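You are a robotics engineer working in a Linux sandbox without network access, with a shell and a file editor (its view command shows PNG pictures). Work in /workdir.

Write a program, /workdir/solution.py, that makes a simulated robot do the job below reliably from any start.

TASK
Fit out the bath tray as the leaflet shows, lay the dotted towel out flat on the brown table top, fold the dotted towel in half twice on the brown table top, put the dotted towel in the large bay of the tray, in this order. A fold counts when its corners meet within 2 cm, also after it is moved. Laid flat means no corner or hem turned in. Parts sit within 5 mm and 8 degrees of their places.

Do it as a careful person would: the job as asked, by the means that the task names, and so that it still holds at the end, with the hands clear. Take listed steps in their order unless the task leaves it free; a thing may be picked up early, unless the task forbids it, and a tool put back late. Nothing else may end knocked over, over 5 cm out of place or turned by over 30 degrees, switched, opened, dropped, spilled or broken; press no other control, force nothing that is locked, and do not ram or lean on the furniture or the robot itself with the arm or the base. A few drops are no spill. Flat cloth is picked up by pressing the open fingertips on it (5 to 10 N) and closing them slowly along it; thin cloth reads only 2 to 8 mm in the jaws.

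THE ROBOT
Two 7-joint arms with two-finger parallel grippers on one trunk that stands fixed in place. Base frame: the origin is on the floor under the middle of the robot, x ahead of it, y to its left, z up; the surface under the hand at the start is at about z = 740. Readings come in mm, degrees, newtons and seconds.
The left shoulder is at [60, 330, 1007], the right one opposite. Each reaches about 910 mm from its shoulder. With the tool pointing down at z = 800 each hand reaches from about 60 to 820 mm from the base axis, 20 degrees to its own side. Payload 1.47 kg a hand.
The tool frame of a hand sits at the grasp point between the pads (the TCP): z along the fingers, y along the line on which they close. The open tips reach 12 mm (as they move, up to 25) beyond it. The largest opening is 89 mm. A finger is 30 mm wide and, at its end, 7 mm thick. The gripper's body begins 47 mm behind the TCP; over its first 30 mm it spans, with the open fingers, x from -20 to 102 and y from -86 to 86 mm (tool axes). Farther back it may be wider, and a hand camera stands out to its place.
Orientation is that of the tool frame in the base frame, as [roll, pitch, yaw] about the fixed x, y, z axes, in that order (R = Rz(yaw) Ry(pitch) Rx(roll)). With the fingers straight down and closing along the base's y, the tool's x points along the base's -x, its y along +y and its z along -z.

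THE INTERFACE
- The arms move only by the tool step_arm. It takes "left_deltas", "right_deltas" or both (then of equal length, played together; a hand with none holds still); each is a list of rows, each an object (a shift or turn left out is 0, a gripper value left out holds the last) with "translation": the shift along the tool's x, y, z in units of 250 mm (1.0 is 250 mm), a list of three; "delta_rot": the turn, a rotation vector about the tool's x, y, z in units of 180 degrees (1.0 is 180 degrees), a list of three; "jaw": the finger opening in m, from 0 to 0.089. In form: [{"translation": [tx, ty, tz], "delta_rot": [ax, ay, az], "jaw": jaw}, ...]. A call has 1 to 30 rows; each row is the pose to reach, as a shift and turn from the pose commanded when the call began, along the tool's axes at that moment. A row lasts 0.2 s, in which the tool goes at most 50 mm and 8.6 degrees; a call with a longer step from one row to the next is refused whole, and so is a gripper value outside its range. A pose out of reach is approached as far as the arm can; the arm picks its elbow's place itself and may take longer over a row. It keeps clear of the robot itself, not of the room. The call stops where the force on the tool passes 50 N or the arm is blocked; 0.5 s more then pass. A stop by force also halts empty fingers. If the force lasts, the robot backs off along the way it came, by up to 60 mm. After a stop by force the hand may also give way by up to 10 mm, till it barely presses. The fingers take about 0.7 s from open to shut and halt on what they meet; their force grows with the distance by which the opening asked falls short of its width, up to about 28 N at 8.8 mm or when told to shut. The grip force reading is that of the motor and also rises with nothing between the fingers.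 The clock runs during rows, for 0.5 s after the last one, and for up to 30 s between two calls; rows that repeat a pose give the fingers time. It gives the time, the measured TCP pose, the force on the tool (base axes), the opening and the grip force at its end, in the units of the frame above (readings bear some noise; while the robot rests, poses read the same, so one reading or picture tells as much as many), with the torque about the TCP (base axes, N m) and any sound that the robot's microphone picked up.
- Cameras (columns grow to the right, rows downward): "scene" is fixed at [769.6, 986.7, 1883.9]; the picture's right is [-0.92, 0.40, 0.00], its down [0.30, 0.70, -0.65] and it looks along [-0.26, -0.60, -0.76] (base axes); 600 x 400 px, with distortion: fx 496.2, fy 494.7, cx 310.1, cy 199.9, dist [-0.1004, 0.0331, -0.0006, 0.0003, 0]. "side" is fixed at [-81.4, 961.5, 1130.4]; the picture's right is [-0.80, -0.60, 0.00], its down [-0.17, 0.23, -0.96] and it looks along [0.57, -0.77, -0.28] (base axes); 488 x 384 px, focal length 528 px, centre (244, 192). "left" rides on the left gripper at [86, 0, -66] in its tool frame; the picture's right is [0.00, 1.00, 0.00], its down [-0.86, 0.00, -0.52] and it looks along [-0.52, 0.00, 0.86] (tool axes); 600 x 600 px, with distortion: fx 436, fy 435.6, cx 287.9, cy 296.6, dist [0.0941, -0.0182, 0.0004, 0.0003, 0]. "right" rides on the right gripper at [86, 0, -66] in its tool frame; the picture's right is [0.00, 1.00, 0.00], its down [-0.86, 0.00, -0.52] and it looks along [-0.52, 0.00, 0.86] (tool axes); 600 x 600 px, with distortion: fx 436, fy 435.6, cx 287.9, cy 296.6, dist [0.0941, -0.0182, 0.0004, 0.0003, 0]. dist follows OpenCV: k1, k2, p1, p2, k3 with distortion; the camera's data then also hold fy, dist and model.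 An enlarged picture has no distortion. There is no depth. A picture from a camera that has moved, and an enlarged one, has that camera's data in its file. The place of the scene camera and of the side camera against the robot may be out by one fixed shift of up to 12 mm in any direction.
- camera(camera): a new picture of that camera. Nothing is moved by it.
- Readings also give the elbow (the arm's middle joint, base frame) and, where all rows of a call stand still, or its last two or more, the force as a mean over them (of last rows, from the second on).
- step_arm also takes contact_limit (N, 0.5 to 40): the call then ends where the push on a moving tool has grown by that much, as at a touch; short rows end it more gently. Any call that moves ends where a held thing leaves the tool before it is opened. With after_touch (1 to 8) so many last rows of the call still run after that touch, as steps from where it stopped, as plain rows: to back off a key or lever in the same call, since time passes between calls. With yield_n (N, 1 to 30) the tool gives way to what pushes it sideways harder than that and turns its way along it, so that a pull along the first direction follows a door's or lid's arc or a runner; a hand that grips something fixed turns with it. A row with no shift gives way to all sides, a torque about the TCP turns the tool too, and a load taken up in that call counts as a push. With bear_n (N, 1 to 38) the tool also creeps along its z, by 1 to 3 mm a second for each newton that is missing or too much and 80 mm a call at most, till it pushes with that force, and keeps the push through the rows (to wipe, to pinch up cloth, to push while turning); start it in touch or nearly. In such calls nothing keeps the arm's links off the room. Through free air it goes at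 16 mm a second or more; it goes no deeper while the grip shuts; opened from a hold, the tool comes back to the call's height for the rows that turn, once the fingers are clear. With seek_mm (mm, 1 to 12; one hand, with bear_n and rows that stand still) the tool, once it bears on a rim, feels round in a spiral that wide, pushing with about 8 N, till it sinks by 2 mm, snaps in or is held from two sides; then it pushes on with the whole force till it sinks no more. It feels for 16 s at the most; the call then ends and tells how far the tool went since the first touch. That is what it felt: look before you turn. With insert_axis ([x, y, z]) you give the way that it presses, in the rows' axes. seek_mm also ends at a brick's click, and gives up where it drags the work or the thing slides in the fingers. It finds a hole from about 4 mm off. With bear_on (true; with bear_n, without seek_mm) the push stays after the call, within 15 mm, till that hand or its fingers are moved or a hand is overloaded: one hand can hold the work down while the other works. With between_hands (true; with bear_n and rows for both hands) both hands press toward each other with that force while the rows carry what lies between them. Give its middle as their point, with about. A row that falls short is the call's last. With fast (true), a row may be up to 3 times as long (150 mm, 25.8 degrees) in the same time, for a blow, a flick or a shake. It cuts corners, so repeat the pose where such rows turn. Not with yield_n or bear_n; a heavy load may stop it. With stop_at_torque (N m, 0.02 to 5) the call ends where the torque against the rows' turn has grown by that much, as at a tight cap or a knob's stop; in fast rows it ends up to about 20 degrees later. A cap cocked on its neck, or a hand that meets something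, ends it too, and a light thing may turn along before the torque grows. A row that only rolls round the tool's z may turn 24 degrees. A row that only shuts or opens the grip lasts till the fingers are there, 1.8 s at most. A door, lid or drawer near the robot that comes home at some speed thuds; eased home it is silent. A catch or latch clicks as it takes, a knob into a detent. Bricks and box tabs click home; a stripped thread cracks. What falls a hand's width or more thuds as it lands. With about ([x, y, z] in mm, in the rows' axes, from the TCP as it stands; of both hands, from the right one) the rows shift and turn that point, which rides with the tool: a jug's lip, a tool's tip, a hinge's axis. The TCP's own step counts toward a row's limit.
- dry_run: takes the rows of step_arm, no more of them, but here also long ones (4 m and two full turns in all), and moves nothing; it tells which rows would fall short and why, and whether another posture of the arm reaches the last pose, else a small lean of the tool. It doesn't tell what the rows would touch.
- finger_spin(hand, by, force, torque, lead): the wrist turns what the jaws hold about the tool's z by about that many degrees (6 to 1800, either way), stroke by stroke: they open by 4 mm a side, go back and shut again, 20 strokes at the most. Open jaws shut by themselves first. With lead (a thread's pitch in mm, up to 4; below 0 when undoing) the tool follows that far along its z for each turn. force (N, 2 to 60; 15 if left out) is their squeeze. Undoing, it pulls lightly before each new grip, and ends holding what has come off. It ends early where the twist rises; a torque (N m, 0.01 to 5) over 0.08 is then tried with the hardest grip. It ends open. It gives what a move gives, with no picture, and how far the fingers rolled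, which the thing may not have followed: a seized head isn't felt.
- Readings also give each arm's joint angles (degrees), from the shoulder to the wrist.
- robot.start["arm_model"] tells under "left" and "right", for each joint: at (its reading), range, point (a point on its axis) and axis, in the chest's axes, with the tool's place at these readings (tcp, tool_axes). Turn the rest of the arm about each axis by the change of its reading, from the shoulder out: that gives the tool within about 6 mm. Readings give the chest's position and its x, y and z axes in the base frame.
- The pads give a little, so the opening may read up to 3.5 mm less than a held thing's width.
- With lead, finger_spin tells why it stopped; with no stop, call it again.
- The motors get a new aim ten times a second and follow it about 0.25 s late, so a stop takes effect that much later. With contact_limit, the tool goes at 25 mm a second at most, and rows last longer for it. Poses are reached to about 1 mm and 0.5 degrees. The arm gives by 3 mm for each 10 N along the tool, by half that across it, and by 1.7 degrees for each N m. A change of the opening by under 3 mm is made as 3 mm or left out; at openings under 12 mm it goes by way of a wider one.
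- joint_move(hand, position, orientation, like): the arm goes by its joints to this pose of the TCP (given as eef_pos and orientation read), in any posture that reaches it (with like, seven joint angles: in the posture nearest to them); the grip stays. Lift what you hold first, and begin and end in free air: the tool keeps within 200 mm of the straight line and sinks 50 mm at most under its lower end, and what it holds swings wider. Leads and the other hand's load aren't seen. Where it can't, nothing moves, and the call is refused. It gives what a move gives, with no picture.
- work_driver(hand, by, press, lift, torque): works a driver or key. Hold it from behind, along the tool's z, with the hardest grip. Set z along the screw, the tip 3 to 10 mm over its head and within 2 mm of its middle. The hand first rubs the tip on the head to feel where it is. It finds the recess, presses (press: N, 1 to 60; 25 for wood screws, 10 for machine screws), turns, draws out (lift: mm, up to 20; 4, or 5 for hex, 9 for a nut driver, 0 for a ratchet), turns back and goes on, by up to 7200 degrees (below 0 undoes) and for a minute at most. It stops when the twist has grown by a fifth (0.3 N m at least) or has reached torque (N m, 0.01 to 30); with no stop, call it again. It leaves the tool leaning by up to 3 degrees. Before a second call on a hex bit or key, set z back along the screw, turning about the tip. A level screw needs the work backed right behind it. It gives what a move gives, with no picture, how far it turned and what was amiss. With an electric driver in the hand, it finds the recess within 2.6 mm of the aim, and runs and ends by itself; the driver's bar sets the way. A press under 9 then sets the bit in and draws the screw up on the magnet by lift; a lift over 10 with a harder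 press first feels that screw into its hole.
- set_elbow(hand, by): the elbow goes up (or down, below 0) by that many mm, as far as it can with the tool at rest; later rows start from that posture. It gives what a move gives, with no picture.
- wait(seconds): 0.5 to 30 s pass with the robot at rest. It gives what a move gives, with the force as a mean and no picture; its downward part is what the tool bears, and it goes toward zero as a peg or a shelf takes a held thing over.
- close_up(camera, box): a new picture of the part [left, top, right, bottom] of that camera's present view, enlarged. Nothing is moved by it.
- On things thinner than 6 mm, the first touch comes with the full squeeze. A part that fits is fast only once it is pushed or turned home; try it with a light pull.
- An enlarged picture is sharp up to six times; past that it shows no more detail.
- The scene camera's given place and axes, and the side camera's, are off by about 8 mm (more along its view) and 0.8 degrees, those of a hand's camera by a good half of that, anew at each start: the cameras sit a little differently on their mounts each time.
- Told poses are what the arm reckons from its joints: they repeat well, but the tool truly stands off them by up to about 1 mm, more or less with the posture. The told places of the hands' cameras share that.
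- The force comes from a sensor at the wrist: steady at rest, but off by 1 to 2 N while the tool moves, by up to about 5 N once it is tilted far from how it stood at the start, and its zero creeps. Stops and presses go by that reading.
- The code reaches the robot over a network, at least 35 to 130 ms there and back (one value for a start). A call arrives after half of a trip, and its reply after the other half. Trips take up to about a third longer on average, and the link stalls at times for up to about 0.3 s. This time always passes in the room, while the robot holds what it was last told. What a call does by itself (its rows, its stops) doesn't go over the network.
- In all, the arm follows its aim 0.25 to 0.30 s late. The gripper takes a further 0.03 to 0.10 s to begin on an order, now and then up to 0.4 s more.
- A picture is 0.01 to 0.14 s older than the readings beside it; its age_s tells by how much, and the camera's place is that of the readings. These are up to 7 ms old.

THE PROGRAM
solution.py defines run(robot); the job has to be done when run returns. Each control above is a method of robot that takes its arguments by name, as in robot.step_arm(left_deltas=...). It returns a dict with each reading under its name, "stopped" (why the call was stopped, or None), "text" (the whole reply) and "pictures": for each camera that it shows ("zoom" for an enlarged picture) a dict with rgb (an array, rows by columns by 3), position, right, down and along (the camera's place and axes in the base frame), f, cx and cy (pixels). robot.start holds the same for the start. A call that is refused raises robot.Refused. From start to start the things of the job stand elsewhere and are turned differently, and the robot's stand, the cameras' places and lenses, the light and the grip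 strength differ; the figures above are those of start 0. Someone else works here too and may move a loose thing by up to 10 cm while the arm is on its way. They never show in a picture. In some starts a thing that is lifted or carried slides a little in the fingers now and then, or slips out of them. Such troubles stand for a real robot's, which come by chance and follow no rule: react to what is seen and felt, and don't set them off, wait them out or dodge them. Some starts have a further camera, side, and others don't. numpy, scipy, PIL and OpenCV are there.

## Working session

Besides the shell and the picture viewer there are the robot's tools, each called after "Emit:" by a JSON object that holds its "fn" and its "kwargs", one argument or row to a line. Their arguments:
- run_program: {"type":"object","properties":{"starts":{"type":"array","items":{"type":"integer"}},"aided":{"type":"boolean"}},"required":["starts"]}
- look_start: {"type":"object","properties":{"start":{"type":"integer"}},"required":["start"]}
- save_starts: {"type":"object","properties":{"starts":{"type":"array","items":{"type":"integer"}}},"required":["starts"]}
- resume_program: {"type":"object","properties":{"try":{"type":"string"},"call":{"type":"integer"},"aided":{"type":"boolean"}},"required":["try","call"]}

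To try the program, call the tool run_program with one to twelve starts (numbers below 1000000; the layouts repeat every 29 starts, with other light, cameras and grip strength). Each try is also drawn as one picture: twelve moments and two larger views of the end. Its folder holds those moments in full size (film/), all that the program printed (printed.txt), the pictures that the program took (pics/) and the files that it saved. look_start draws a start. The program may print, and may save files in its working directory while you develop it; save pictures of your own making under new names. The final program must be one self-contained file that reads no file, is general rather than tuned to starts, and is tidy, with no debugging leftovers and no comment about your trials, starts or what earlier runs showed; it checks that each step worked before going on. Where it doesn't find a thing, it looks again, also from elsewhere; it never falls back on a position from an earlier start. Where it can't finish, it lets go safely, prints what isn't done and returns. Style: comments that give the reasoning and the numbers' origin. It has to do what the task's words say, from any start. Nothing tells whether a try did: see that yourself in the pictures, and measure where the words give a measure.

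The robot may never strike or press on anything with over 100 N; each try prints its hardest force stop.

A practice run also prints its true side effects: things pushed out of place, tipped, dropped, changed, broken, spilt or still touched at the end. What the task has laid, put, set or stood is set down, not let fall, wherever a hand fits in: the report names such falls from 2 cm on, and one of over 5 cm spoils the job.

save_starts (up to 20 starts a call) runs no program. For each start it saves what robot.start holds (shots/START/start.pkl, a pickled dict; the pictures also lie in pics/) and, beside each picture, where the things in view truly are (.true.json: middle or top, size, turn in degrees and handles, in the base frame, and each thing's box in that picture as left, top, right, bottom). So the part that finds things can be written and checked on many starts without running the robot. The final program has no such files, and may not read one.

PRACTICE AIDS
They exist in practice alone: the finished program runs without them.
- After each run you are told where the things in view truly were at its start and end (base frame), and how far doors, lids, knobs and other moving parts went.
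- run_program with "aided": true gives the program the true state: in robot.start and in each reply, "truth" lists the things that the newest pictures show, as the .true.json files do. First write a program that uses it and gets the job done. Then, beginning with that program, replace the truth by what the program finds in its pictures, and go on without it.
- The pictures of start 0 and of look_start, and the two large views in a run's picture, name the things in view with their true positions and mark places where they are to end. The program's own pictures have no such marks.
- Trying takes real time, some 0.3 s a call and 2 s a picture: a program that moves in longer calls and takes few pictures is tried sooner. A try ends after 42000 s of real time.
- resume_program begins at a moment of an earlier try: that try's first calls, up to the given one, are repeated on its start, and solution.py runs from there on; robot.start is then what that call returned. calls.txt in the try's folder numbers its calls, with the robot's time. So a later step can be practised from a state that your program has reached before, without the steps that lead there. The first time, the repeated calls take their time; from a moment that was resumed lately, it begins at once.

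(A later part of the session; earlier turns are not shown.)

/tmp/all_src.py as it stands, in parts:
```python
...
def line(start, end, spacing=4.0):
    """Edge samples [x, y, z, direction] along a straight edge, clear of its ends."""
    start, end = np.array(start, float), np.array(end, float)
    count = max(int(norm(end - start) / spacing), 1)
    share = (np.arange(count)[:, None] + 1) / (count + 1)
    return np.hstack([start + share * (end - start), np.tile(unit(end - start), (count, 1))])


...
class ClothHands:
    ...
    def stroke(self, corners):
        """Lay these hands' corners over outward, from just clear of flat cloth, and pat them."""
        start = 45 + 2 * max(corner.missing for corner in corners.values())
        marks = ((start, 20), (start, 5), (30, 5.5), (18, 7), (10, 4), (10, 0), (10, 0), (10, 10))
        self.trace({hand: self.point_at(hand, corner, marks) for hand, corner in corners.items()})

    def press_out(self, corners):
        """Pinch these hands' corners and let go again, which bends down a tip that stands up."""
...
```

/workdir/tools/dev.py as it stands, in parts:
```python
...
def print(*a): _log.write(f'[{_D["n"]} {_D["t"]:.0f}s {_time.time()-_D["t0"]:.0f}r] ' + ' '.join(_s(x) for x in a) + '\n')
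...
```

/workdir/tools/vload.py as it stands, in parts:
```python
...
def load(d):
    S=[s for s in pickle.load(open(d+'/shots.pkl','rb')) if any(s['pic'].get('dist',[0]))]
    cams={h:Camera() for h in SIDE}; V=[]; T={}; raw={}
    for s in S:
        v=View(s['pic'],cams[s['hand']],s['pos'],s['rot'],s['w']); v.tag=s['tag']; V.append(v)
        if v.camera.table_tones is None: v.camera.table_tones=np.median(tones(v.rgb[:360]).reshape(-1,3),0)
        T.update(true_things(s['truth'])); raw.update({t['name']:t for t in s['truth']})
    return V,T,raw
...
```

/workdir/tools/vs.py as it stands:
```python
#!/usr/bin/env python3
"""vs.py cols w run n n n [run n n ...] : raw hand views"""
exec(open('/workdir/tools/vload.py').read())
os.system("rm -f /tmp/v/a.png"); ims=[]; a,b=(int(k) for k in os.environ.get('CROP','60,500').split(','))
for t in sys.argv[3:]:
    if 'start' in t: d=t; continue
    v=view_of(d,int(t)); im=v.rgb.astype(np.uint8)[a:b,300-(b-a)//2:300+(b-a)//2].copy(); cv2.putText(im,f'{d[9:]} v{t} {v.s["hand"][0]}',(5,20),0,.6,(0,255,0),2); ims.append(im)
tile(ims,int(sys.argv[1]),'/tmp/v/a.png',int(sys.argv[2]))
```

View /tmp/v/a.png

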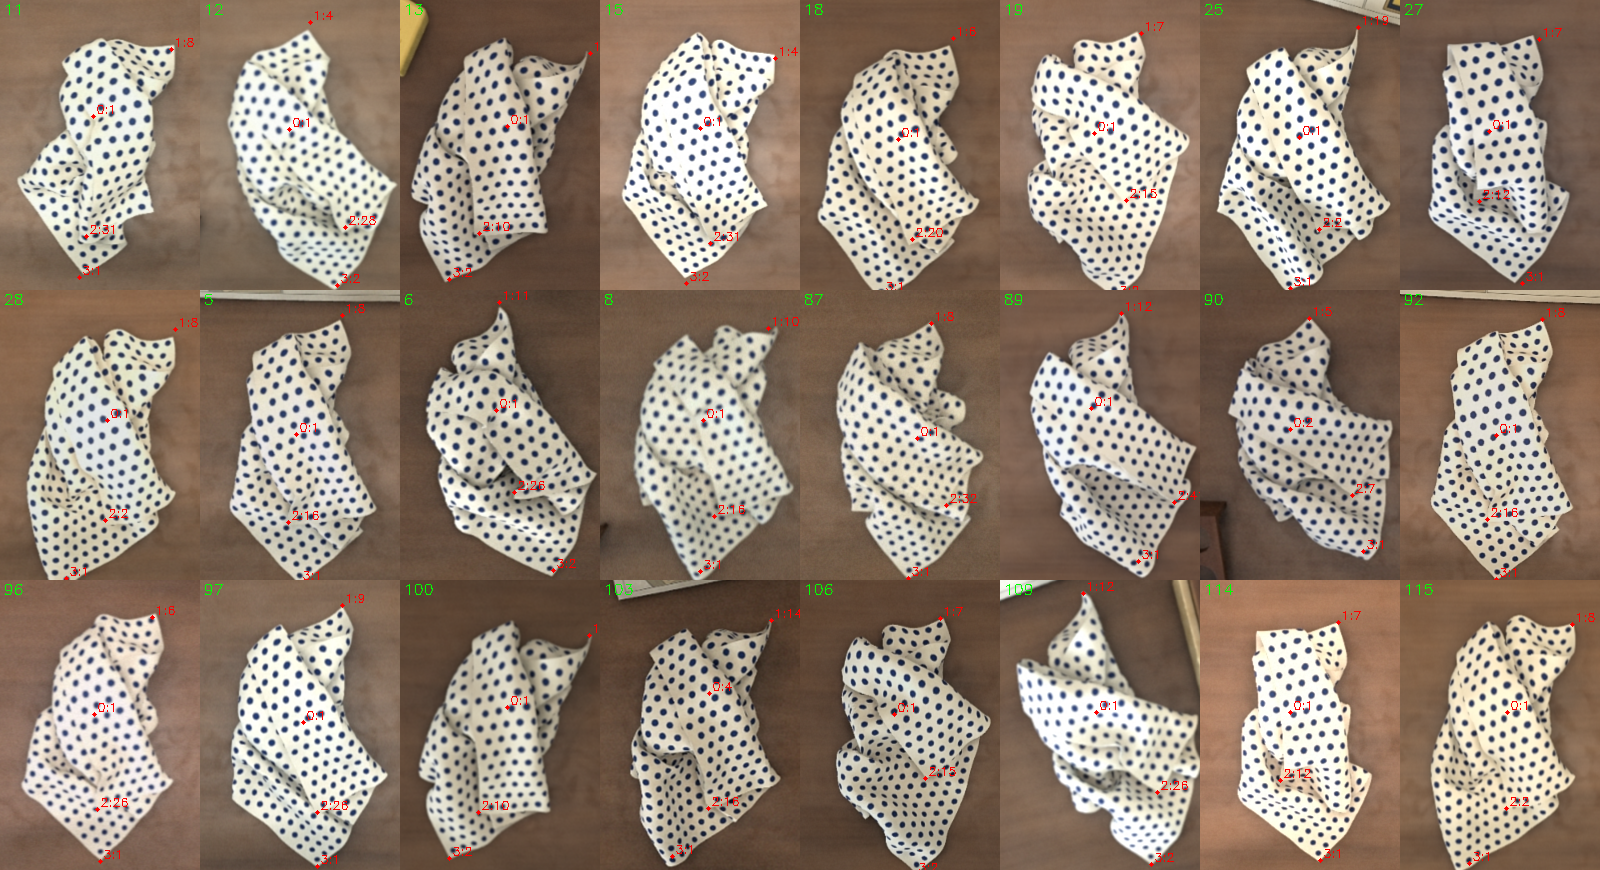

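```bash
cd /workdir
cat tools/pinches.py | head -20; python3 tools/pinches.py 012 2>&1 | cut -c1-150 | head -50; python3 - <<'E'
import pickle,numpy as np
L=pickle.load(open('/workdir/tools/layouts.pkl','rb')); print(type(L)); x=L[0]; print(type(x), list(x)[:12] if isinstance(x,dict) else x[:1])
E
cat tools/mocktest.py tools/mock.py
```

```text
exec(open('/workdir/tools/cview.py').read())
for d in sorted(glob.glob(f'/workdir/runs/{sys.argv[1]}_*')):
    d=os.path.basename(d); L=open(f'/workdir/runs/{d}/log.txt').read().split('\n'); n=None
    for i,l in enumerate(L):
        m=re.search(r'TOP \S+ view(\d+)',l)
        if m: n=int(m[1])
        if '> pinch' in l:
            c=np.array(view_of(d,n).raw['dotted towel']['own_corners']); bite=float(l.split()[-1]); G=re.findall(r'(left|right):\[<(\S+) (-?\d+),(-?\d+) a(-?\d+)',l)
            for j,(h,kind,x,y,a) in enumerate(G):
                p=np.array([float(x),float(y)]); k=norm(c[:,:2]-p).argmin(); o=c[k,:2]-p
                try:
                    touch=re.findall(h[0]+r'\d+ \[\S+?,\S+?,(\S+?),\S+ F\[\S+,(\S+)\] w(\S+)',' '.join(L[i+1:i+9]).split('PINCHED')[0].split('Trying')[0])
                    print(d[9:],h[0],kind,f'c{k} z{c[k,2]:.0f} bite {bite:.0f} true {bite-o@toward(float(a)):.0f} side {o@toward(float(a)+90):.0f} touch {float(touch[1][0])-tip_length(bite+12)-740:.1f} F{touch[1][1]} closed F{touch[2][1]} w{touch[2][2]} -> {touch[3][2]}','MISS'*(float(touch[3][2])<.7))
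                except Exception as e: print(d,e)
<class 'dict'>
<class 'dict'> ['bottle stand', 'small shampoo bottle', 'small conditioner bottle', 'small body wash bottle', 'blue soap dish', 'yuzu soap', 'dotted towel', 'brown table top', 'large bay of the tray', 'leaflet', 'cypress bath tray']
exec(open('/workdir/tools/mock.py').read())
import traceback
for k,case in CASES.items():
    if len(sys.argv)>1 and str(k) not in sys.argv[1:]: continue
    r,c=mock_cell(*case); t0=time.time(); f=Folder(c); c.view_tray=lambda: c.look_at('right', c.things[TRAY].world([-25, 95, 35]), 210, 180); print('##',k,case[:2],f.corner,f.corner-case[:2]-[320,0],'cpu %.1f'%(time.time()-t0),end=' ')
    r.towel=(f.corner+[-160,205],0.5,r.towel[2]); f.tolerance=45
    def attempt(name,fn):
        try: return fn()
        except Exception: print('\n   FAIL',name," | ".join(l.strip()[-50:] for l in traceback.format_exc().splitlines() if l.strip().startswith("File") or not l.startswith(" "))[-200:],end=''); f.holds={}; [c.glide({h:lifted_to(c.pose(h),max(900,c.place(h)[2]))}) for h in SIDE]
    for sp in (400,310,220):
        r.spans=[sp]; attempt(f'spread{sp}',f.spread)
    for h,i in (('left',1),('right',0)):
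        F=f.overview(520).frame(); c.park('left'); attempt('draw'+h,lambda:(f.take(corner_pinch(h,F[i],SIDE[h])),f.draw_out(h)))
    F=f.overview(520).frame()
    for a,b in ((0,1),(2,3)): attempt(f'tug{a}{b}',lambda:f.tug(F[a],F[b],10))
    [(attempt('stroke',lambda:f.stroke(cs)),attempt('press',lambda:f.press_out(cs))) for cs in by_hands(F,range(4))]
    attempt('fold1',lambda:f.fold_first(f.overview(520))); r.towel=(f.centre,0.5,(160,410))
    attempt('fold2',f.fold_second); r.towel=(f.centre,0.5,(160,205))
    attempt('stow',f.stow); r.towel=(f.centre,0.5,(205,160)); attempt('inspect',f.inspect)
    seen={}; [seen.setdefault(l.split()[1],l) for l in r.log if not('gap' in l and ' -90.' in l)]; print(' sim',round(r.t),'cpu',round(time.time()-t0)); [print('   ',l) for l in list(seen.values())[:4]]
"""kinematic stand-in for the robot: catches coding errors and infeasible plans before a long run"""
exec(open('/workdir/tools/vload.py').read())
class Mock:
    class Refused(Exception): pass
    def __init__(s, edge, ty):
        s.p={'left':np.array([460,270,1031,180,0,0.]),'right':np.array([460,-270,1031,-180,0,0.])}; s.w={h:88.7 for h in SIDE}; s.t=0; s.n=0
        s.towel=(np.array([edge+175,ty+260]),3,(320,410)); s.spans=[]; s.log=[]
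        s.start=s.reply(); s.start['pictures']={}
    def reply(s,stopped=None):
        r={'stopped':stopped,'time_s':s.t,'text':''}
        for h,p in s.p.items():
            r.update({h+'_eef_pos':p[:3].tolist(),h+'_orientation':Rotation.from_matrix(tool_axes(p)).as_euler('xyz',degrees=True).tolist(),h+'_gripper_width':s.w[h],h+'_contact_force':[0,0,3],h+'_finger_force':0,h+'_joint angles':[0]*6+[wrist_roll(h,p)]})
        return r
    def step_arm(s,contact_limit=None,**k):
        base={h:s.p[h].copy() for h in SIDE if h+'_deltas' in k}; s.t+=.6; s.n+=1
        for i in range(len(k[next(iter(base))+'_deltas'])):
            s.t+=.2
            for h,b in base.items():
                row=k[h+'_deltas'][i]; A=tool_axes(b)
                q=pose_from(b[:3]+A@np.array(row.get('translation',[0,0,0]))*250,A@turn(np.array(row.get('delta_rot',[0,0,0]))*180),s.p[h][3])
                ang=np.degrees(Rotation.from_matrix(tool_axes(q)@tool_axes(s.p[h]).T).magnitude())
                if norm((q-s.p[h])[:3])>50*(1+2*k.get('fast',0)) or ang>8.6*(1+2*k.get('fast',0)): raise s.Refused(f'row {i} too long')
                if not 0<spare_reach(h,q)<520 or abs(wrist_roll(h,q))>172: s.log.append(f'call {s.n} {h} {q.round()} spare {spare_reach(h,q):.0f} roll {wrist_roll(h,q):.0f}')
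                s.p[h]=q
                if 'jaw' in row: s.w[h]=max(row['jaw']*1000,2.5)
            g=clearance(s.p['left'],s.w['left'],np.vstack(hand_parts(s.p['right'],s.w['right'])))
            if g<8: s.log.append(f'call {s.n} hands {g:.0f}')
            for h in base:
                g=clearance(s.p[h],s.w[h],s.cell.obstacles())
                if g<2: s.log.append(f'call {s.n} {h} {s.p[h].round()} gap {g:.0f}')
            if contact_limit and len(base)==2 and s.spans and norm((s.p['left']-s.p['right'])[:3])>s.spans[0]: s.spans.pop(0); return s.reply('touch')
            if contact_limit and any(s.p[h][2]-tip_length(s.w[h])<TABLE+2 for h in base): return s.reply('touch')
        return s.reply()
    def wait(s,seconds): return s.reply()
    def camera(s,camera):
        p=s.p[camera]; A=tool_axes(p); pic=dict(position=p[:3]+A@LENS,right=A@[0,1,0],down=A@[-.857,0,-.515],along=A@[-.515,0,.857],f=436,cx=300,cy=300)
        x,y=np.meshgrid(*[(np.arange(1200)+.5-600)/872]*2); d=x[...,None]*pic['right']+y[...,None]*pic['down']+pic['along']
        P=(pic['position']+d*((743-pic['position'][2])/np.minimum(d[...,2:],-.01)))[...,:2]-s.towel[0]
        v=P@toward(s.towel[1])+s.towel[2][0]/2; u=P@toward(s.towel[1]+90)+s.towel[2][1]/2
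        inside=(u>0)&(v>0)&(v<s.towel[2][0])&(u<s.towel[2][1]); odd=u//13.666%2
        dot=(np.hypot(u%13.666-6.83,(v+6.83*odd)%13.666-6.83)<3.3)&(v>3.5)&(v<s.towel[2][0]-3.5)
        im=np.where(inside[...,None],np.where(dot[...,None],[30,45,95],[235,230,215]),[130,92,70]).astype(np.uint8)
        pic['rgb']=cv2.GaussianBlur(cv2.resize(im,(600,600),interpolation=cv2.INTER_AREA),(0,0),.6)
        r=s.reply(); r['pictures']={camera:pic}; return r
def mock_cell(edge,ty,footR,footL):
    r=Mock(edge,ty); c=r.cell=Cell(r); c.table_edge=edge; c.things[TRAY]=Thing(TRAY,[edge+180,ty-143,761],np.eye(3))
    for st in LEAFLET_STEPS: c.things[st[0]]=Fitter(c).seat(*st)
    a,b=np.add(footR,[edge,ty]),np.add(footL,[edge,ty]); sh,ac=grid(np.linspace(0,1,22),np.linspace(-212,212,30)).T
    c.leaflet=np.vstack([np.stack([sh*155,ac,sh*265],1),np.stack([sh*193,ac,0*sh],1)])@turn(UP*(angle_of(b-a)-90)).T+at_height((a+b)/2,TABLE)
    c.heap=at_height([r.towel[0]],760)
    for cam in c.cameras.values(): cam.table_tones=tones(np.array([130,92,70.]))
    return r,c
CASES=pickle.load(open('/workdir/tools/rooms.pkl','rb'))
```

```bash
cd /workdir; python3 - <<'E'
import pickle,numpy as np
L=pickle.load(open('/workdir/tools/layouts.pkl','rb')); C=pickle.load(open('/workdir/tools/rooms.pkl','rb')); print(len(L),list(C)); print(L[0]['leaflet'])
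out=[]
for k in sorted(L):
    if k>28: continue
    t=L[k]['cypress bath tray']['centre']; e,ty=t[0]-180,t[1]+143; l=L[k].get('leaflet')
    out.append(f"{k}:({e:.0f},{ty:.0f}) lf({l['centre'][0]-e:.0f},{l['centre'][1]-ty:.0f},{l['yaw']:.0f})" if l else f'{k}')
print('  '.join(out))
E
grep -h ROOM runs/027_*/log.txt | sed 's/.*ROOM//' | tr '\n' ' '; echo; grep -E "TOP|> (take|pinch|close)|PINCHED|step_" runs/012_start11/log.txt | sed -n '/TOP/,$p' | head -24 | sed 's/ g[0-9]* q\[[^]]*\]//g' | cut -c1-260
```

```text
29 [0, 1, 2, 3, 4, 7, 9, 10, 14, 16, 17, 20, 21, 22, 23, 24, 26]
{'name': 'leaflet', 'centre': [765.0, -68.0, 873.0], 'size': [420.0, 193.0, 265.0], 'yaw': -94.0, 'tilt': 0, 'foot_top_z': [740.0, 1005.0], 'box': [-34, 367, 177, 619]}
0:(295,-107) lf(470,39,-94)  1  2:(195,-107) lf(522,206,-87)  3  4  5  6  7:(395,-257) lf(504,71,-85)  8  9:(395,-157) lf(441,26,-95)  10:(245,-257) lf(468,127,-87)  11  12  13  14  15  16:(245,-157) lf(462,67,-80)  17  18  19  20:(345,-207) lf(523,66,-98)  21  22  23  24  25  26:(295,-207) lf(509,53,-72)  27  28
 [754.0,-198.9] [42.0,106.0]  [598.0,109.4] [34.0,265.7]  [754.0,-192.9] [34.0,66.0]  [726.0,-179.1] [10.0,69.7]  [678.0,-82.2] [58.0,229.4]  [744.0,-111.4] [26.0,46.1]  [638.0,38.3] [26.0,146.4]  [568.0,59.0] [42.0,165.8]  [680.0,-161.1] [18.0,45.8]  [692.0,-172.2] [26.0,85.1]  [732.0,-85.8] [10.0,69.9]  [582.0,-211.1] [18.0,46.0] 
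[19 35s 136r] TOP spread view4 area 0.197 [[638,-24,741],[700,-104,748],[512,-16,771],[461,-7,741]] open 0.19 top 810.0  tips [<C- 466,-12 a-10 s0.68 f1.0>,<pt 705,-107 a136 s0.20 f1.0>,<pt 537,-90 a61 s0.19 f1.0>,<pt 571,60 a-98 s0.15 f1.0>] box [[457,-79],[4
[19 35s 137r] > take left:[<C- 466,-12 a-10 s0.68 f1.0>,-1] 36 right:[<pt 705,-107 a136 s0.20 f1.0>,1] 36
[20 40s 152r]   . step_ l14 [479.2,-15.5,903.8,259.6,-0.0,0.0] F[0.0,0.1,-0.3] w88.6
[22 44s 168r]   . step_ r13 [696.1,-99.9,904.2,-133.8,-0.1,-0.1] F[0.0,0.1,-0.1] w88.9
[23 44s 170r] > close_on [left:[<C- 464,-4 a-10 s0.85 f1.0>,-1] 36,right:[<C- 703,-108 a138 s0.68 f1.0>,1] 36]
[24 46s 176r]   . step_ l1 [479.2,-15.6,903.9,259.6,-0.0,0.0] F[-0.1,0.1,-0.1] w45.7 r1 [695.5,-98.6,903.5,-133.8,-0.1,-0.1] F[0.0,-0.2,0.2] w46.4
[25 48s 185r]   . step_ l3 [477.3,-6.1,784.1,259.5,-0.0,0.0] F[-0.1,0.2,-0.4] w45.7 r3 [693.3,-99.8,784.1,-131.5,0.1,0.0] F[-0.3,0.1,0.0] w46.4
[26 50s 212r]   . step_ l7 [477.7,-7.0,767.0,259.6,0.2,-0.0] F[-0.3,-0.2,2.0] w45.7
[27 52s 238r]   . step_ r7 [693.1,-99.1,766.5,-131.5,0.2,0.1] F[0.0,0.1,1.5] w46.4
[28 55s 283r]   . step_ l12 [499.4,-11.0,767.7,259.4,-0.0,-0.1] F[-1.4,0.4,3.7] w0.0 r12 [676.4,-84.8,767.3,-132.0,0.1,0.1] F[0.8,-0.7,3.2] w0.0
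[29 56s 298r]   . step_ l2 [500.1,-10.1,788.1,259.5,-0.1,0.0] F[-0.2,-0.2,-0.2] w0.0 r2 [675.1,-83.4,787.1,-131.4,-0.3,-0.0] F[0.2,0.0,-0.1] w0.0
[29 56s 298r] PINCHED {left:0.0,right:0.0}
[30 58s 312r]   . step_ l3 [477.4,-14.4,904.9,259.7,0.3,0.1] F[-0.2,0.1,0.1] w88.9
[32 59s 325r]   . step_ r3 [695.4,-97.4,905.4,-133.9,-0.1,0.1] F[0.2,-0.2,-0.2] w88.9
[33 59s 327r] > close_on [left:[<C- 463,-4 a-11 s0.80 f1.0>,-1] 36,right:[<pt 702,-91 a138 s0.08 f1.0>,1] 36]
[34 60s 331r]   . step_ l1 [477.6,-14.3,904.5,259.7,0.2,0.2] F[-0.1,0.3,0.1] w46.4 r1 [695.3,-98.1,904.9,-133.9,-0.1,0.1] F[0.1,-0.3,-0.2] w46.1
[35 63s 348r]   . step_ l3 [476.1,-6.6,783.9,258.8,-0.3,0.1] F[-0.4,0.2,0.0] w46.4 r3 [693.4,-83.5,784.7,-132.1,0.1,-0.1] F[0.0,0.1,0.0] w46.1
[36 65s 374r]   . step_ l7 [476.4,-6.8,767.2,258.7,0.5,-0.2] F[-0.2,0.3,1.1] w46.4
[37 67s 401r]   . step_ r8 [692.6,-82.2,767.6,-132.2,0.1,0.1] F[0.3,0.1,1.8] w46.1
[38 70s 453r]   . step_ l12 [498.4,-11.4,767.8,258.6,-0.0,-0.2] F[-1.2,0.5,3.6] w0.0 r12 [677.4,-69.0,768.3,-132.2,-0.1,-0.1] F[1.3,-1.0,4.5] w3.2
[39 72s 482r]   . step_ l2 [498.5,-9.8,788.6,258.6,-0.1,-0.2] F[-0.3,-0.1,-0.2] w0.0 r2 [672.8,-65.9,788.0,-132.1,-0.0,0.1] F[0.0,0.2,0.0] w3.2
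[39 72s 482r] PINCHED {left:0.0,right:3.2}
[40 73s 499r]   . step_ l3 [478.5,-14.9,904.5,259.6,0.0,0.2] F[0.1,0.2,-0.2] w88.9
[41 73s 502r] > close_on [left:[<C- 461,-3 a-12 s0.89 f1.0>,-1] 36]
```

```bash
cd /workdir; for r in 011 012 016; do for d in runs/${r}_*; do echo -n "${d##*/}: "; grep -oE "PINCHED.*" $d/log.txt | sed 's/PINCHED //; s/left://; s/right://' | head -14 | tr '\n' ' '; echo; done; done | cut -c1-170; grep -n -A22 "def close_on" runs/012_start11/solution.py 2>/dev/null | head -40; ls runs/012_start11; python3 - <<'E'
import pickle,glob,numpy as np
L=pickle.load(open('/workdir/tools/layouts.pkl','rb'))
print(' '.join(f"{k}:({L[k]['cypress bath tray']['centre'][0]-180:.0f},{L[k]['cypress bath tray']['centre'][1]+143:.0f})" for k in sorted(L)))
E
```

```text
011_start0: {2.9,1.5} {0.8,2.9} {0.8,2.9} {0.8,2.9} 
011_start1: {2.0,2.3} {2.3,2.3} {2.3,2.0} {2.3,2.0} 
011_start10: 
011_start2: {4.1,10.3} {4.1,3.1} {4.1,3.1} {4.1,3.1} 
011_start20: 
011_start22: 
011_start24: {2.9,0.8} 
011_start26: {1.9,3.0} 
011_start3: 
011_start4: {2.3,1.6} {1.6,2.0} 
011_start7: {2.8,2.5} {2.8,2.8} {2.8,3.2} {2.8,3.2} {2.8,3.5} {2.8,8.8} 
011_start9: {2.9,2.5} {2.5,2.1} 
012_start11: {0.0,0.0} {0.0,3.2} {0.0} {0.0,2.5} {0.0} {0.0} {6.1,0.0} {0.0} {0.0} {3.2,3.2} {2.2,2.2} {0.0,2.2} {0.0} {0.0} 
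012_start12: {2.5,2.5} {1.9} {1.9} {1.9,2.8} {1.9,2.5} {2.5,2.5} {2.8,1.6} 
012_start13: {2.7,3.9} {1.5} {3.3,2.1} {2.4,2.1} {2.1} {2.7} {2.4} 
012_start15: {2.3,2.3} {2.0} {2.0} {2.3} {3.3} {2.3} {2.3} 
012_start18: {2.5,2.0} {8.7} {2.0,2.5} {2.5,3.6} {2.0,3.6} {1.7,3.1} {2.0,3.6} 
012_start19: {4.3,2.5} {3.2,5.8} {2.5,5.0} {2.9,2.2} {5.8,2.2} {4.7,2.9} 
012_start25: {3.7,3.1} {0.0,2.8} {0.0} {2.5} {1.9} {2.5,2.5} {3.1,2.5} {0.0,2.5} {1.9} 
012_start27: {2.7,0.0} {0.0} {2.0} {2.3,2.0} {2.0,2.7} {3.1,2.0} {2.7,3.1} 
012_start28: {2.4,0.0} {2.0} {2.0} {2.0,2.0} {2.8,2.0} {2.0,2.4} {2.4,2.4} {2.4,2.4} 
012_start5: {2.8,2.8} {1.6} {2.5,2.8} {3.1,1.6} {2.5,1.9} {3.1} {2.5} 
012_start6: {0.0,2.7} {3.1} {2.1} {2.1,2.3} {2.1,2.3} {2.1,2.1} 
012_start8: {3.7,1.5} {3.3,1.5} {3.7,1.5} {3.3,1.9} {3.7,2.2} {9.6} 
016_start18: {2.5,2.0} {3.6} {2.0} 
1551:    def close_on(self, pinches):
1552-        """Press the open fingertips down and sweep the cloth's edge in toward the inner one."""
1553-        cell, opening = self.cell, pinches[0].opening
1554-        cell.grip(opening, *[pinch.hand for pinch in pinches])
1555-        cell.move({pinch.hand: shifted(pinch.pose, 20 * UP) for pinch in pinches})
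1556-        openings = np.r_[opening, np.arange(opening, 0, -6), 0, 0, 0]
1557-        # The tips reach farther as they shut, which they do a row late.
1558-        rises = tip_length(np.minimum(openings + 5, opening)) - tip_length(opening)
1559-        rises[1::2] += 0.2      # a row that moved the fingers alone would wait for them
1560-        paths = {}
1561-        for pinch in pinches:
1562-            hand = pinch.hand
1563-            cell.glide({hand: shifted(pinch.pose, -4 * UP)}, step=3.5, contact_limit=3)
1564-            # Arm and pads give 0.45 mm a newton, so 3.5 mm past the first touch press with 8 N.
1565-            low = cell.place(hand)[2] + 0.3 * max(cell.force(hand)[2], 0) - 3.5
1566-            paths[hand] = [shifted(lifted_to(pinch.pose, low), [*pinch.inward * shut / 2, rise])
1567-                           for shut, rise in zip(opening - openings, rises)]
1568-        cell.play(paths, openings)
1569-        cell.move({hand: shifted(path[-1], 25 * UP) for hand, path in paths.items()}, step=15)
1570-        self.holds.update({pinch.hand: pinch for pinch in pinches if self.has_cloth(pinch.hand)})
1571-
1572-    def has_cloth(self, hand):
1573-        return self.cell.opening(hand) > 1.0
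calls.txt
film
film.png
log.txt
pics
printed.txt
solution.py
state.pkl
views
0:(295,-107) 1:(345,-157) 2:(195,-107) 3:(345,-207) 4:(395,-257) 5:(345,-257) 6:(345,-307) 7:(395,-257) 8:(395,-157) 9:(395,-157) 10:(245,-257) 11:(395,-207) 12:(395,-157) 13:(395,-307) 14:(295,-207) 15:(345,-157) 16:(245,-157) 17:(395,-207) 18:(345,-157) 19:(395,-257) 20:(345,-207) 21:(395,-307) 22:(395,-307) 23:(395,-257) 24:(395,-157) 25:(345,-207) 26:(295,-207) 27:(295,-307) 28:(395,-157)
```

```bash
cd /workdir; grep -E "TOP|PEEK|> take|PINCHED|look " runs/016_start18/log.txt | sed 's/tips.*//' | cut -c1-170; grep -l dry_run runs/*/calls.txt | head -3; grep -rh -A3 "dry" runs/00[1-5]*/printed.txt runs/00[1-5]*/log.txt 2>/dev/null | cut -c1-400 | head -12
```

```text
[1 0s 2r]   look left view0
[3 218s 9r]   look left view1
[5 222s 19r]   look left view2
[7 225s 25r]   look left view3
[9 228s 33r]   look left view4
[9 228s 35r] PEEK mount [1.198, -3.79, -0.142, 0.152, 0.368, 0.161]
[11 234s 47r]   look left view5
[11 234s 48r] TOP spread view5 area 0.955 [[361,-79,741],[678,-59,741],[682,322,751],[382,309,750]] open 0.94 top 758.0  
[13 238s 55r]   look left view6
[17 244s 81r]   look left view7
[19 248s 90r]   look left view8
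[23 253s 107r]   look left view9
[25 258s 119r]   look left view10
[25 258s 120r] TOP spread view10 area 0.967 [[322,-31,729],[636,-24,741],[639,376,751],[329,359,755]] open 0.95 top 757.0  
[25 258s 120r] PEEK frame [<C- 333,-29 a45 s1.00 f1.0>,<C+ 328,381 a-45 s1.00 f1.0>,<C+ 640,-30 a135 s1.00 f1.0>,<C- 641,373 a-135 s1.00 f1.0>]
[25 258s 120r] > take right:[<C+ 640,-30 a135 s1.00 f1.0>,1] 34 left:[<C- 641,373 a-135 s1.00 f1.0>,-1] 34
[33 278s 205r] PINCHED {right:2.5,left:2.0}
[35 284s 249r]   look right view11
[36 284s 251r]   look left view12
[37 284s 253r] PEEK hung [[327,-29,737],[355,-1,748],[351,356,758],[328,363,754]] open 0.48 top 764.0 
[41 296s 291r]   look left view13
[41 296s 292r] TOP fold1 view13 area 0.491 [[327,-28,738],[342,-11,753],[322,382,739],[312,379,733]] open 0.49 top 761.0  
[43 299s 298r]   look left view14
[45 302s 312r]   look left view15
[45 302s 312r] > take left:[<pt 390,393 a-88 s1.00 f1.0>,-1] 34
[51 313s 367r] PINCHED {left:3.6}
[53 317s 408r]   look left view16
[54 317s 410r] PEEK hung [[326,-23,737],[338,-5,753],[358,-34,781],[358,21,784]] open 0.24 top 784.0 
[57 322s 434r]   look left view17
[57 322s 434r] TOP fold2 view17 area 0.264 [[326,-23,736],[336,-5,752],[342,-59,741],[348,-49,743]] open 0.26 top 768.0  
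[59 324s 439r]   look left view18
[60 328s 445r] > take right:[<pt 408,-58 a92 s1.00 f1.0>,1] 44
[66 342s 534r] PINCHED {right:2.0}
[68 348s 599r]   look right view19
[69 348s 603r] PEEK hung [[525,-107,741],[483,-206,772],[619,-265,931],[664,-252,801]] open 0.29 top 953.0 
[71 352s 655r]   look right view20
[72 352s 658r] PEEK hung [[525,-107,741],[483,-206,771],[471,-266,754],[607,-244,772]] open 0.3 top 818.0 
[75 359s 697r]   look right view21
[75 359s 697r] TOP stowed view21 [[525,-107,741],[483,-206,771],[473,-266,747],[607,-244,773]] open 0.31 top 817.0 
runs/003_start0/calls.txt
```

```bash
cd /workdir; CROP=0,600 python3 tools/vs.py 4 380 016_start18 10 11 12 13 16 17 18 19; grep -m2 dry_run runs/003_start0/calls.txt | cut -c1-200; grep -n -i -B1 -A3 "dry_run" runs/003_start0/solution.py | head -20; cut -c1-500 runs/003_start0/printed.txt | head -12; ls runs/003_start0
```

```text
7 3.1 s dry_run
23-    print(time.time()-t, r['text'], list(r.keys()), list(r['pictures']))
24:    r=robot.dry_run(right_deltas=[{'translation':[-2.5,0,0.1]}])
25-    print(r)
['Refused', 'start']
[{'name': 'bottle stand', 'centre': [387.0, 312.0, 765.0], 'size': [52.0, 149.0, 50.0], 'yaw': 120.0, 'tilt': 0, 'foot_top_z': [740.0, 790.0]}, {'name': 'small shampoo bottle', 'centre': [572.0, 503.0, 785.0], 'size': [32.0, 32.0, 90.0], 'yaw': -98.0, 'tilt': 0, 'foot_top_z': [740.0, 830.0]}, {'name': 'small conditioner bottle', 'centre': [422.0, 605.0, 785.0], 'size': [32.0, 32.0, 90.0], 'yaw': 71.0, 'tilt': 0, 'foot_top_z': [740.0, 830.0]}, {'name': 'small body wash bottle', 'centre': [437.0, 
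1.0360612869262695 2.48 times; it has an f, cx and cy of its own {'position': array([ -81.4,  961.5, 1130.4]), 'right': array([-0.8008, -0.5989,  0.    ]), 'down': array([-0.17  ,  0.2273, -0.9589]), 'along': array([ 0.5743, -0.7679, -0.2839]), 'f': 1306.9, 'cx': 315.8, 'cy': 289.9, 'age_s': 0.095, 'rgb': (384, 488, 3)}
4.715494632720947 time_s: 1.8
left_eef_pos: [460.1, 270.6, 1031.4]
left_orientation: [-180.0, 0.0, 180.0]
left_contact_force: [0.3, -0.2, 0.0]
left_torque: [0.04, 0.04, 0.0]
left_gripper_width: 88.7
left_finger_force: 0.1
left_joint angles: [34.9, -15.8, -23.4, 121.2, -6.5, 73.5, -165.9]
left_elbow: [45.0, 365.8, 1302.0]
calls.txt
film
film.png
pics
printed.txt
solution.py
```

View /tmp/v/a.png

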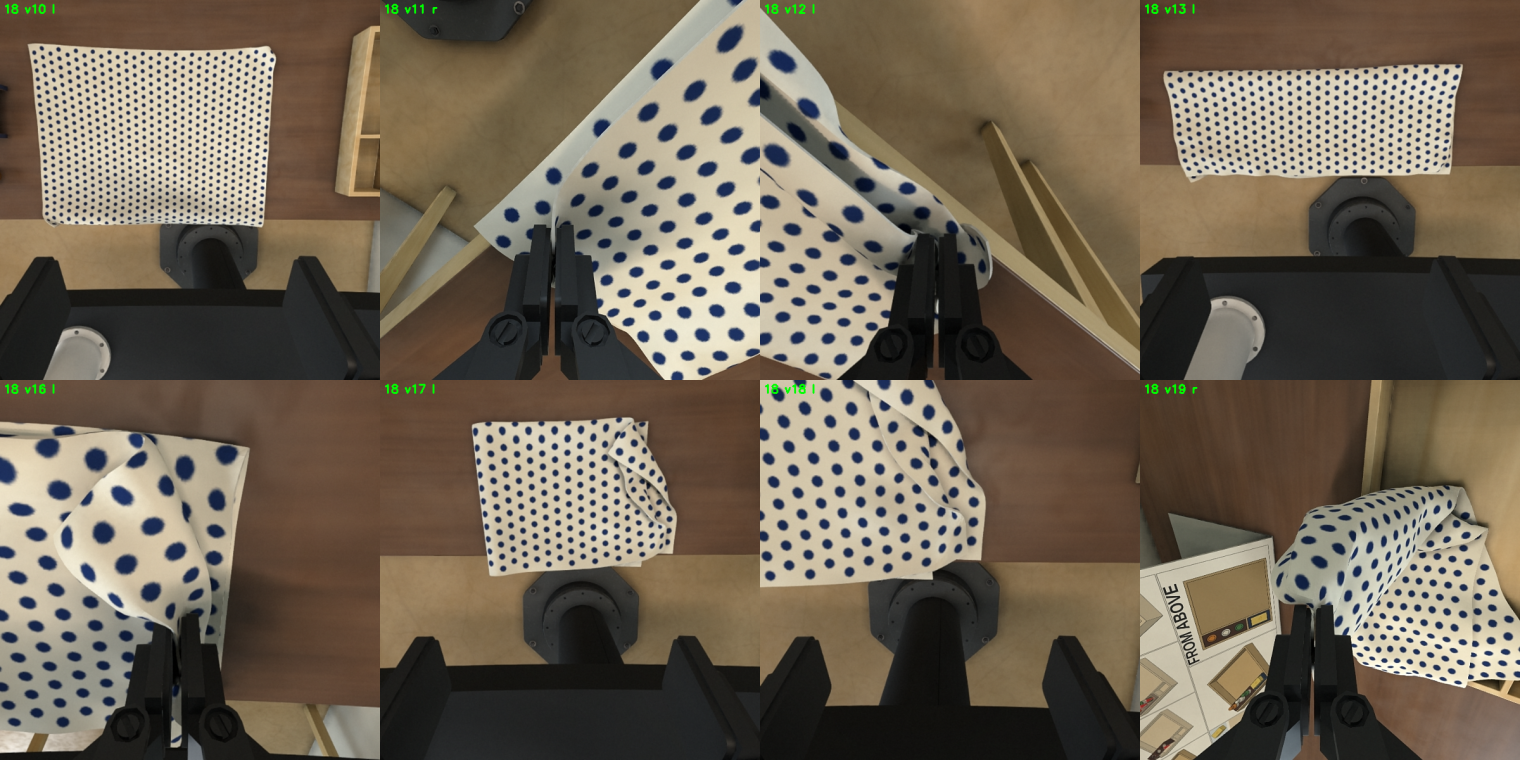

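```bash
cd /workdir; grep -n -i "short\|posture" runs/003_start0/printed.txt | cut -c1-900 | head -5; grep -h "stopped" runs/027_*/log.txt | grep -v "changed by as much" | sed 's/.*stopped: //; s/row [0-9]*//' | sort | uniq -c | sort -rn | head; grep -B3 -A1 "fell short" runs/027_start{87,97,114,89,96}/log.txt | grep -E "step_|short" | sed 's/runs.027_start//; s/.log.txt//; s/ F\[[^]]*\]//g; s/ g[0-9]* / /g' | cut -c1-230 | head -32
```

```text
44:{'stopped': None, 'text': 'right hand would fall short: row 1 (row 1: the arm is stretched; short by 356.0 mm and 0.0 degrees; no clear posture reaches the last pose from here)', 'right hand would fall short': 'row 1 (row 1: the arm is stretched; short by 356.0 mm and 0.0 degrees; no clear posture reaches the last pose from here)', 'truth': [{'name': 'bottle stand', 'centre': [387.0, 312.0, 765.0], 'size': [52.0, 149.0, 50.0], 'yaw': 120.0, 'tilt': 0, 'foot_top_z': [740.0, 790.0]}, {'name': 'small shampoo bottle', 'centre': [572.0, 503.0, 785.0], 'size': [32.0, 32.0, 90.0], 'yaw': -98.0, 'tilt': 0, 'foot_top_z': [740.0, 830.0]}, {'name': 'small conditioner bottle', 'centre': [422.0, 605.0, 785.0], 'size': [32.0, 32.0, 90.0], 'yaw': 71.0, 'tilt': 0, 'foot_top_z': [740.0, 830.0]}, {'name': 'small body wash bottle', 'centre': [437.0, 496.0, 785.0], 'size': [32.0, 32.0, 90.0], 'yaw': 69.0
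      7     stopped = self.call('step_arm', **rows, **options)['stopped']
      6 stopped in  (right hand): it sank and bears again, or is held from two sides; the com
      5 stopped in  (left hand): the held thing left the tool; the commanded pose is now the measured one.
      5     stopped = self.glide(ways, **options)
      4 stopped in  (left hand): the held thing left the tool; the commanded pose is now the 
      3 stopped in  (right hand): the held thing left the tool; the commanded pose is now the measured one.
      2 stopped in  (right hand): the held thing left the tool; the commanded pose is now th
      1 stopped in  (right hand): the held thing left the tool; the commanded pose is now the
      1 stopped in  (right hand): the force on the tool passed its limit at 77 N (the reading
      1 stopped in  (right hand): the force on the tool passed its limit at 67 N (the reading
87-[249 554s 2014r]   . step_ l2 [398.1,128.2,777.5,258.0,0.1,0.1] w2.7 q[5,8,25,145,-7,28,114] r2 [553.3,157.0,777.6,-66.3,-0.1,0.2] w8.5 q[-114,-67,137,57,42,70,-86]
87-[250 555s 2035r]   . step_ l18 [398.2,128.3,777.2,258.0,0.1,0.1] w2.7 q[6,8,24,145,-8,28,114] r18 [552.2,155.9,812.9,-66.3,-0.0,0.1] w8.2 q[-114,-64,135,56,42,73,-85]
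87:[250 555s 2035r] Trying again: the left hand fell short.
87-[267 596s 2350r]   . step_ l2 [412.6,129.3,786.2,254.6,-0.1,-0.2] w2.4 q[-44,27,71,140,-42,39,134] r2 [572.2,122.9,792.7,-123.1,-0.2,-0.1] w2.7 q[-113,-67,128,60,49,73,-35]
87-[268 597s 2366r]   . step_ l14 [414.0,129.3,824.4,254.7,-0.1,-0.2] w2.4 q[-55,26,85,139,-37,45,132] r14 [570.3,123.5,862.6,-123.5,0.0,0.2] w2.7 q[-113,-62,126,58,47,79,-33]
87:[268 597s 2366r] Trying again: the left hand fell short.
97-[327 625s 2080r]   . step_ l16 [310.0,-57.7,963.9,254.5,5.0,-0.4] w88.8 q[-78,-116,35,115,99,143,80]
97:[327 625s 2080r] Trying again: the left hand fell short.
97-[330 632s 2103r]   . step_ l16 [306.3,-59.2,968.4,252.6,5.3,-0.1] w88.8 q[-79,-116,34,114,99,144,79]
97:[330 632s 2103r] Trying again: the left hand fell short.
97-[333 639s 2128r]   . step_ l16 [307.0,-57.6,969.5,252.6,5.8,-0.0] w88.8 q[-79,-116,34,114,99,144,78]
97:[333 639s 2128r] Trying again: the left hand fell short.
97-[340 651s 2165r]   . step_ l1 [361.8,0.4,903.8,203.5,-0.2,0.0] w50.1 q[-74,-111,54,120,93,131,18] r1 [515.3,-81.2,903.5,-109.2,-0.0,-0.1] w50.1 q[-38,49,85,108,-51,75,-8]
97-[341 652s 2168r]   . step_ l3 [361.3,-0.0,872.0,203.5,-0.2,0.1] w50.1 q[-71,-116,57,123,97,130,20] r3 [513.9,-82.5,863.2,-108.3,-0.1,-0.2] w50.1 q[-36,51,81,111,-55,70,-7]
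97:[341 652s 2168r] Trying again: the left hand fell short.
97-[345 662s 2196r]   . step_ l16 [306.8,-58.3,970.8,251.7,5.7,-0.2] w88.8 q[-79,-116,33,114,99,144,78]
97:[345 662s 2196r] Trying again: the left hand fell short.
114-[359 700s 2555r]   . step_ l2 [375.2,-127.1,766.3,275.9,0.3,-0.2] w2.7 q[-65,-92,88,102,91,92,109] r2 [520.8,-125.0,783.5,-114.8,0.1,-0.0] w11.1 q[-5,26,30,120,-20,39,-27]
114-[360 700s 2569r]   . step_ l18 [375.3,-127.2,766.3,275.9,0.3,-0.2] w2.7 q[-65,-92,88,102,91,92,109] r18 [520.3,-124.5,818.0,-114.8,0.1,0.0] w11.1 q[-7,22,32,120,-17,43,-29]
114:[360 700s 2569r] Trying again: the left hand fell short.
89-[393 844s 5288r]   . step_ l30 [500.1,383.5,793.0,119.7,4.4,-9.3] w3.2 q[89,-85,-89,130,-81,78,-22] r30 [494.2,116.9,796.6,-297.9,4.3,10.0] w4.8 q[-82,-72,102,95,82,71,122]
89-[394 845s 5299r]   . step_ l2 [525.5,384.2,773.6,120.7,0.2,-1.1] w4.0 q[100,-80,-93,122,-82,82,-18] r2 [520.4,114.3,778.3,-299.9,-0.1,2.1] w6.1 q[-93,-76,104,80,75,79,130]
89:[394 845s 5299r] Trying again: the right hand fell short.
96-[224 441s 1532r]   . step_ l19 [687.7,66.8,905.8,60.2,0.3,-0.1] w88.8 q[13,49,18,56,-14,76,-91]
96-[226 446s 1550r]   . step_ r15 [479.8,91.4,909.8,-269.8,0.1,0.3] w88.8 q[7,36,50,90,-29,68,153]
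96:[226 446s 1550r] Trying again: the right hand fell short.
```

```bash
cd /workdir
python3 - <<'E'
import re,glob,numpy as np
tl=lambda w: np.sqrt(55**2-(w/2-9)**2)-30
for d in sorted(glob.glob('/workdir/runs/012_*')):
    L=open(d+'/log.txt').read().split('\n'); out=[]
    for i,l in enumerate(L):
        if '> close_on' in l:
            blk=' '.join(L[i+1:i+12]).split('PINCHED')[0]
            for h,kind in re.findall(r'(left|right):\[<(\S+)',l):
                t=re.findall(h[0]+r'\d+ \[\S+?,\S+?,(\S+?),\S+ F\[\S+,(\S+)\] w(\S+)',blk)
                if len(t)>=5 and kind!='pt': out.append(f"{h[0]} t{float(t[2][0])-tl(46)-740:.1f}/{t[2][1]} c{float(t[3][0])-tl(2)-740:.1f}/{t[3][1]} w{t[4][2]}")
    print(d[-8:], ' | '.join(out[:6]))
E
```

```text
_start11 l t3.8/2.0 c3.3/3.7 w0.0 | r t3.3/1.5 c2.9/3.2 w0.0 | l t4.0/1.1 c3.4/3.6 w0.0 | l t4.4/1.0 c3.5/6.0 w0.0 | l t4.1/1.1 c3.5/4.2 w0.0 | l t4.5/1.1 c3.6/5.0 w0.0
_start12 r t1.9/0.7 c2.1/7.9 w2.5 | l t1.8/0.2 c1.3/4.1 w1.9 | l t2.2/0.3 c1.9/3.5 w1.9 | l t2.4/0.6 c2.4/3.6 w2.5 | r t1.8/1.0 c1.5/6.3 w1.6
_start13 l t1.5/0.7 c1.2/5.4 w2.7 | r t2.1/1.0 c1.9/5.9 w1.5 | l t2.0/0.7 c2.1/3.7 w2.4 | r t1.5/1.1 c1.3/4.4 w2.1 | l t2.3/1.1 c2.5/4.4 w2.4
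_start15 l t1.5/0.5 c1.6/6.1 w2.3 | r t5.1/1.2 c4.5/4.4 w2.3 | r t2.4/0.6 c2.4/5.1 w2.0 | l t1.6/2.5 c1.3/11.0 w2.0 | r t2.3/1.3 c2.2/3.8 w2.3
_start18 l t1.8/0.7 c1.9/5.7 w2.5 | r t5.3/1.3 c2.7/1.9 w2.0 | r t1.6/0.7 c1.6/3.8 w2.5 | l t2.2/0.7 c2.0/4.2 w2.5 | r t1.7/0.8 c1.5/3.8 w3.6 | l t1.8/0.9 c1.8/4.1 w2.0
_start19 r t2.3/0.1 c2.0/5.4 w2.2 | r t3.1/0.2 c2.7/3.4 w2.2
_start25 l t6.6/1.1 c4.6/2.3 w0.0 | r t2.0/1.2 c2.0/4.9 w2.8 | l t4.6/1.1 c3.8/5.1 w0.0 | l t4.8/1.6 c4.3/7.8 w2.5 | l t2.1/1.2 c1.8/4.6 w1.9 | l t2.0/1.6 c1.7/9.6 w2.5
_start27 l t1.5/0.6 c1.6/5.2 w2.7 | r t4.4/0.6 c2.9/3.4 w0.0 | r t1.5/1.2 c1.6/6.2 w2.0 | l t25.7/2.3 c25.4/4.5 w0.0 | r t1.6/1.1 c1.4/7.0 w3.1 | l t1.6/1.2 c1.1/8.4 w2.0
_start28 r t4.0/0.9 c2.5/2.9 w0.0 | r t3.2/0.8 c2.7/2.7 w2.0 | l t1.8/1.0 c1.7/7.5 w2.0 | l t1.8/0.9 c1.6/6.8 w2.0 | r t1.7/0.7 c1.6/7.0 w2.0 | r t1.8/0.9 c1.8/3.7 w2.0
2_start5 l t1.2/1.0 c1.2/4.7 w2.8 | r t1.9/0.9 c1.7/4.1 w1.6 | r t2.1/1.0 c1.8/6.7 w1.6 | r t1.9/1.5 c1.8/6.3 w1.9
2_start6 r t1.6/0.9 c1.6/7.9 w2.7 | l t1.8/0.9 c1.7/8.4 w2.1 | l t1.6/0.6 c1.2/3.8 w2.1 | l t1.5/0.6 c1.4/3.6 w2.1 | r t1.6/1.7 c1.6/3.7 w2.3 | l t2.0/0.5 c1.7/3.4 w2.1
2_start8 r t2.2/0.8 c1.8/5.0 w1.5 | r t2.9/1.0 c2.6/3.8 w1.5 | l t4.2/0.6 c4.1/5.1 w3.3 | r t1.8/1.0 c1.8/4.1 w1.9 | r t1.8/1.4 c1.7/3.7 w2.2
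```

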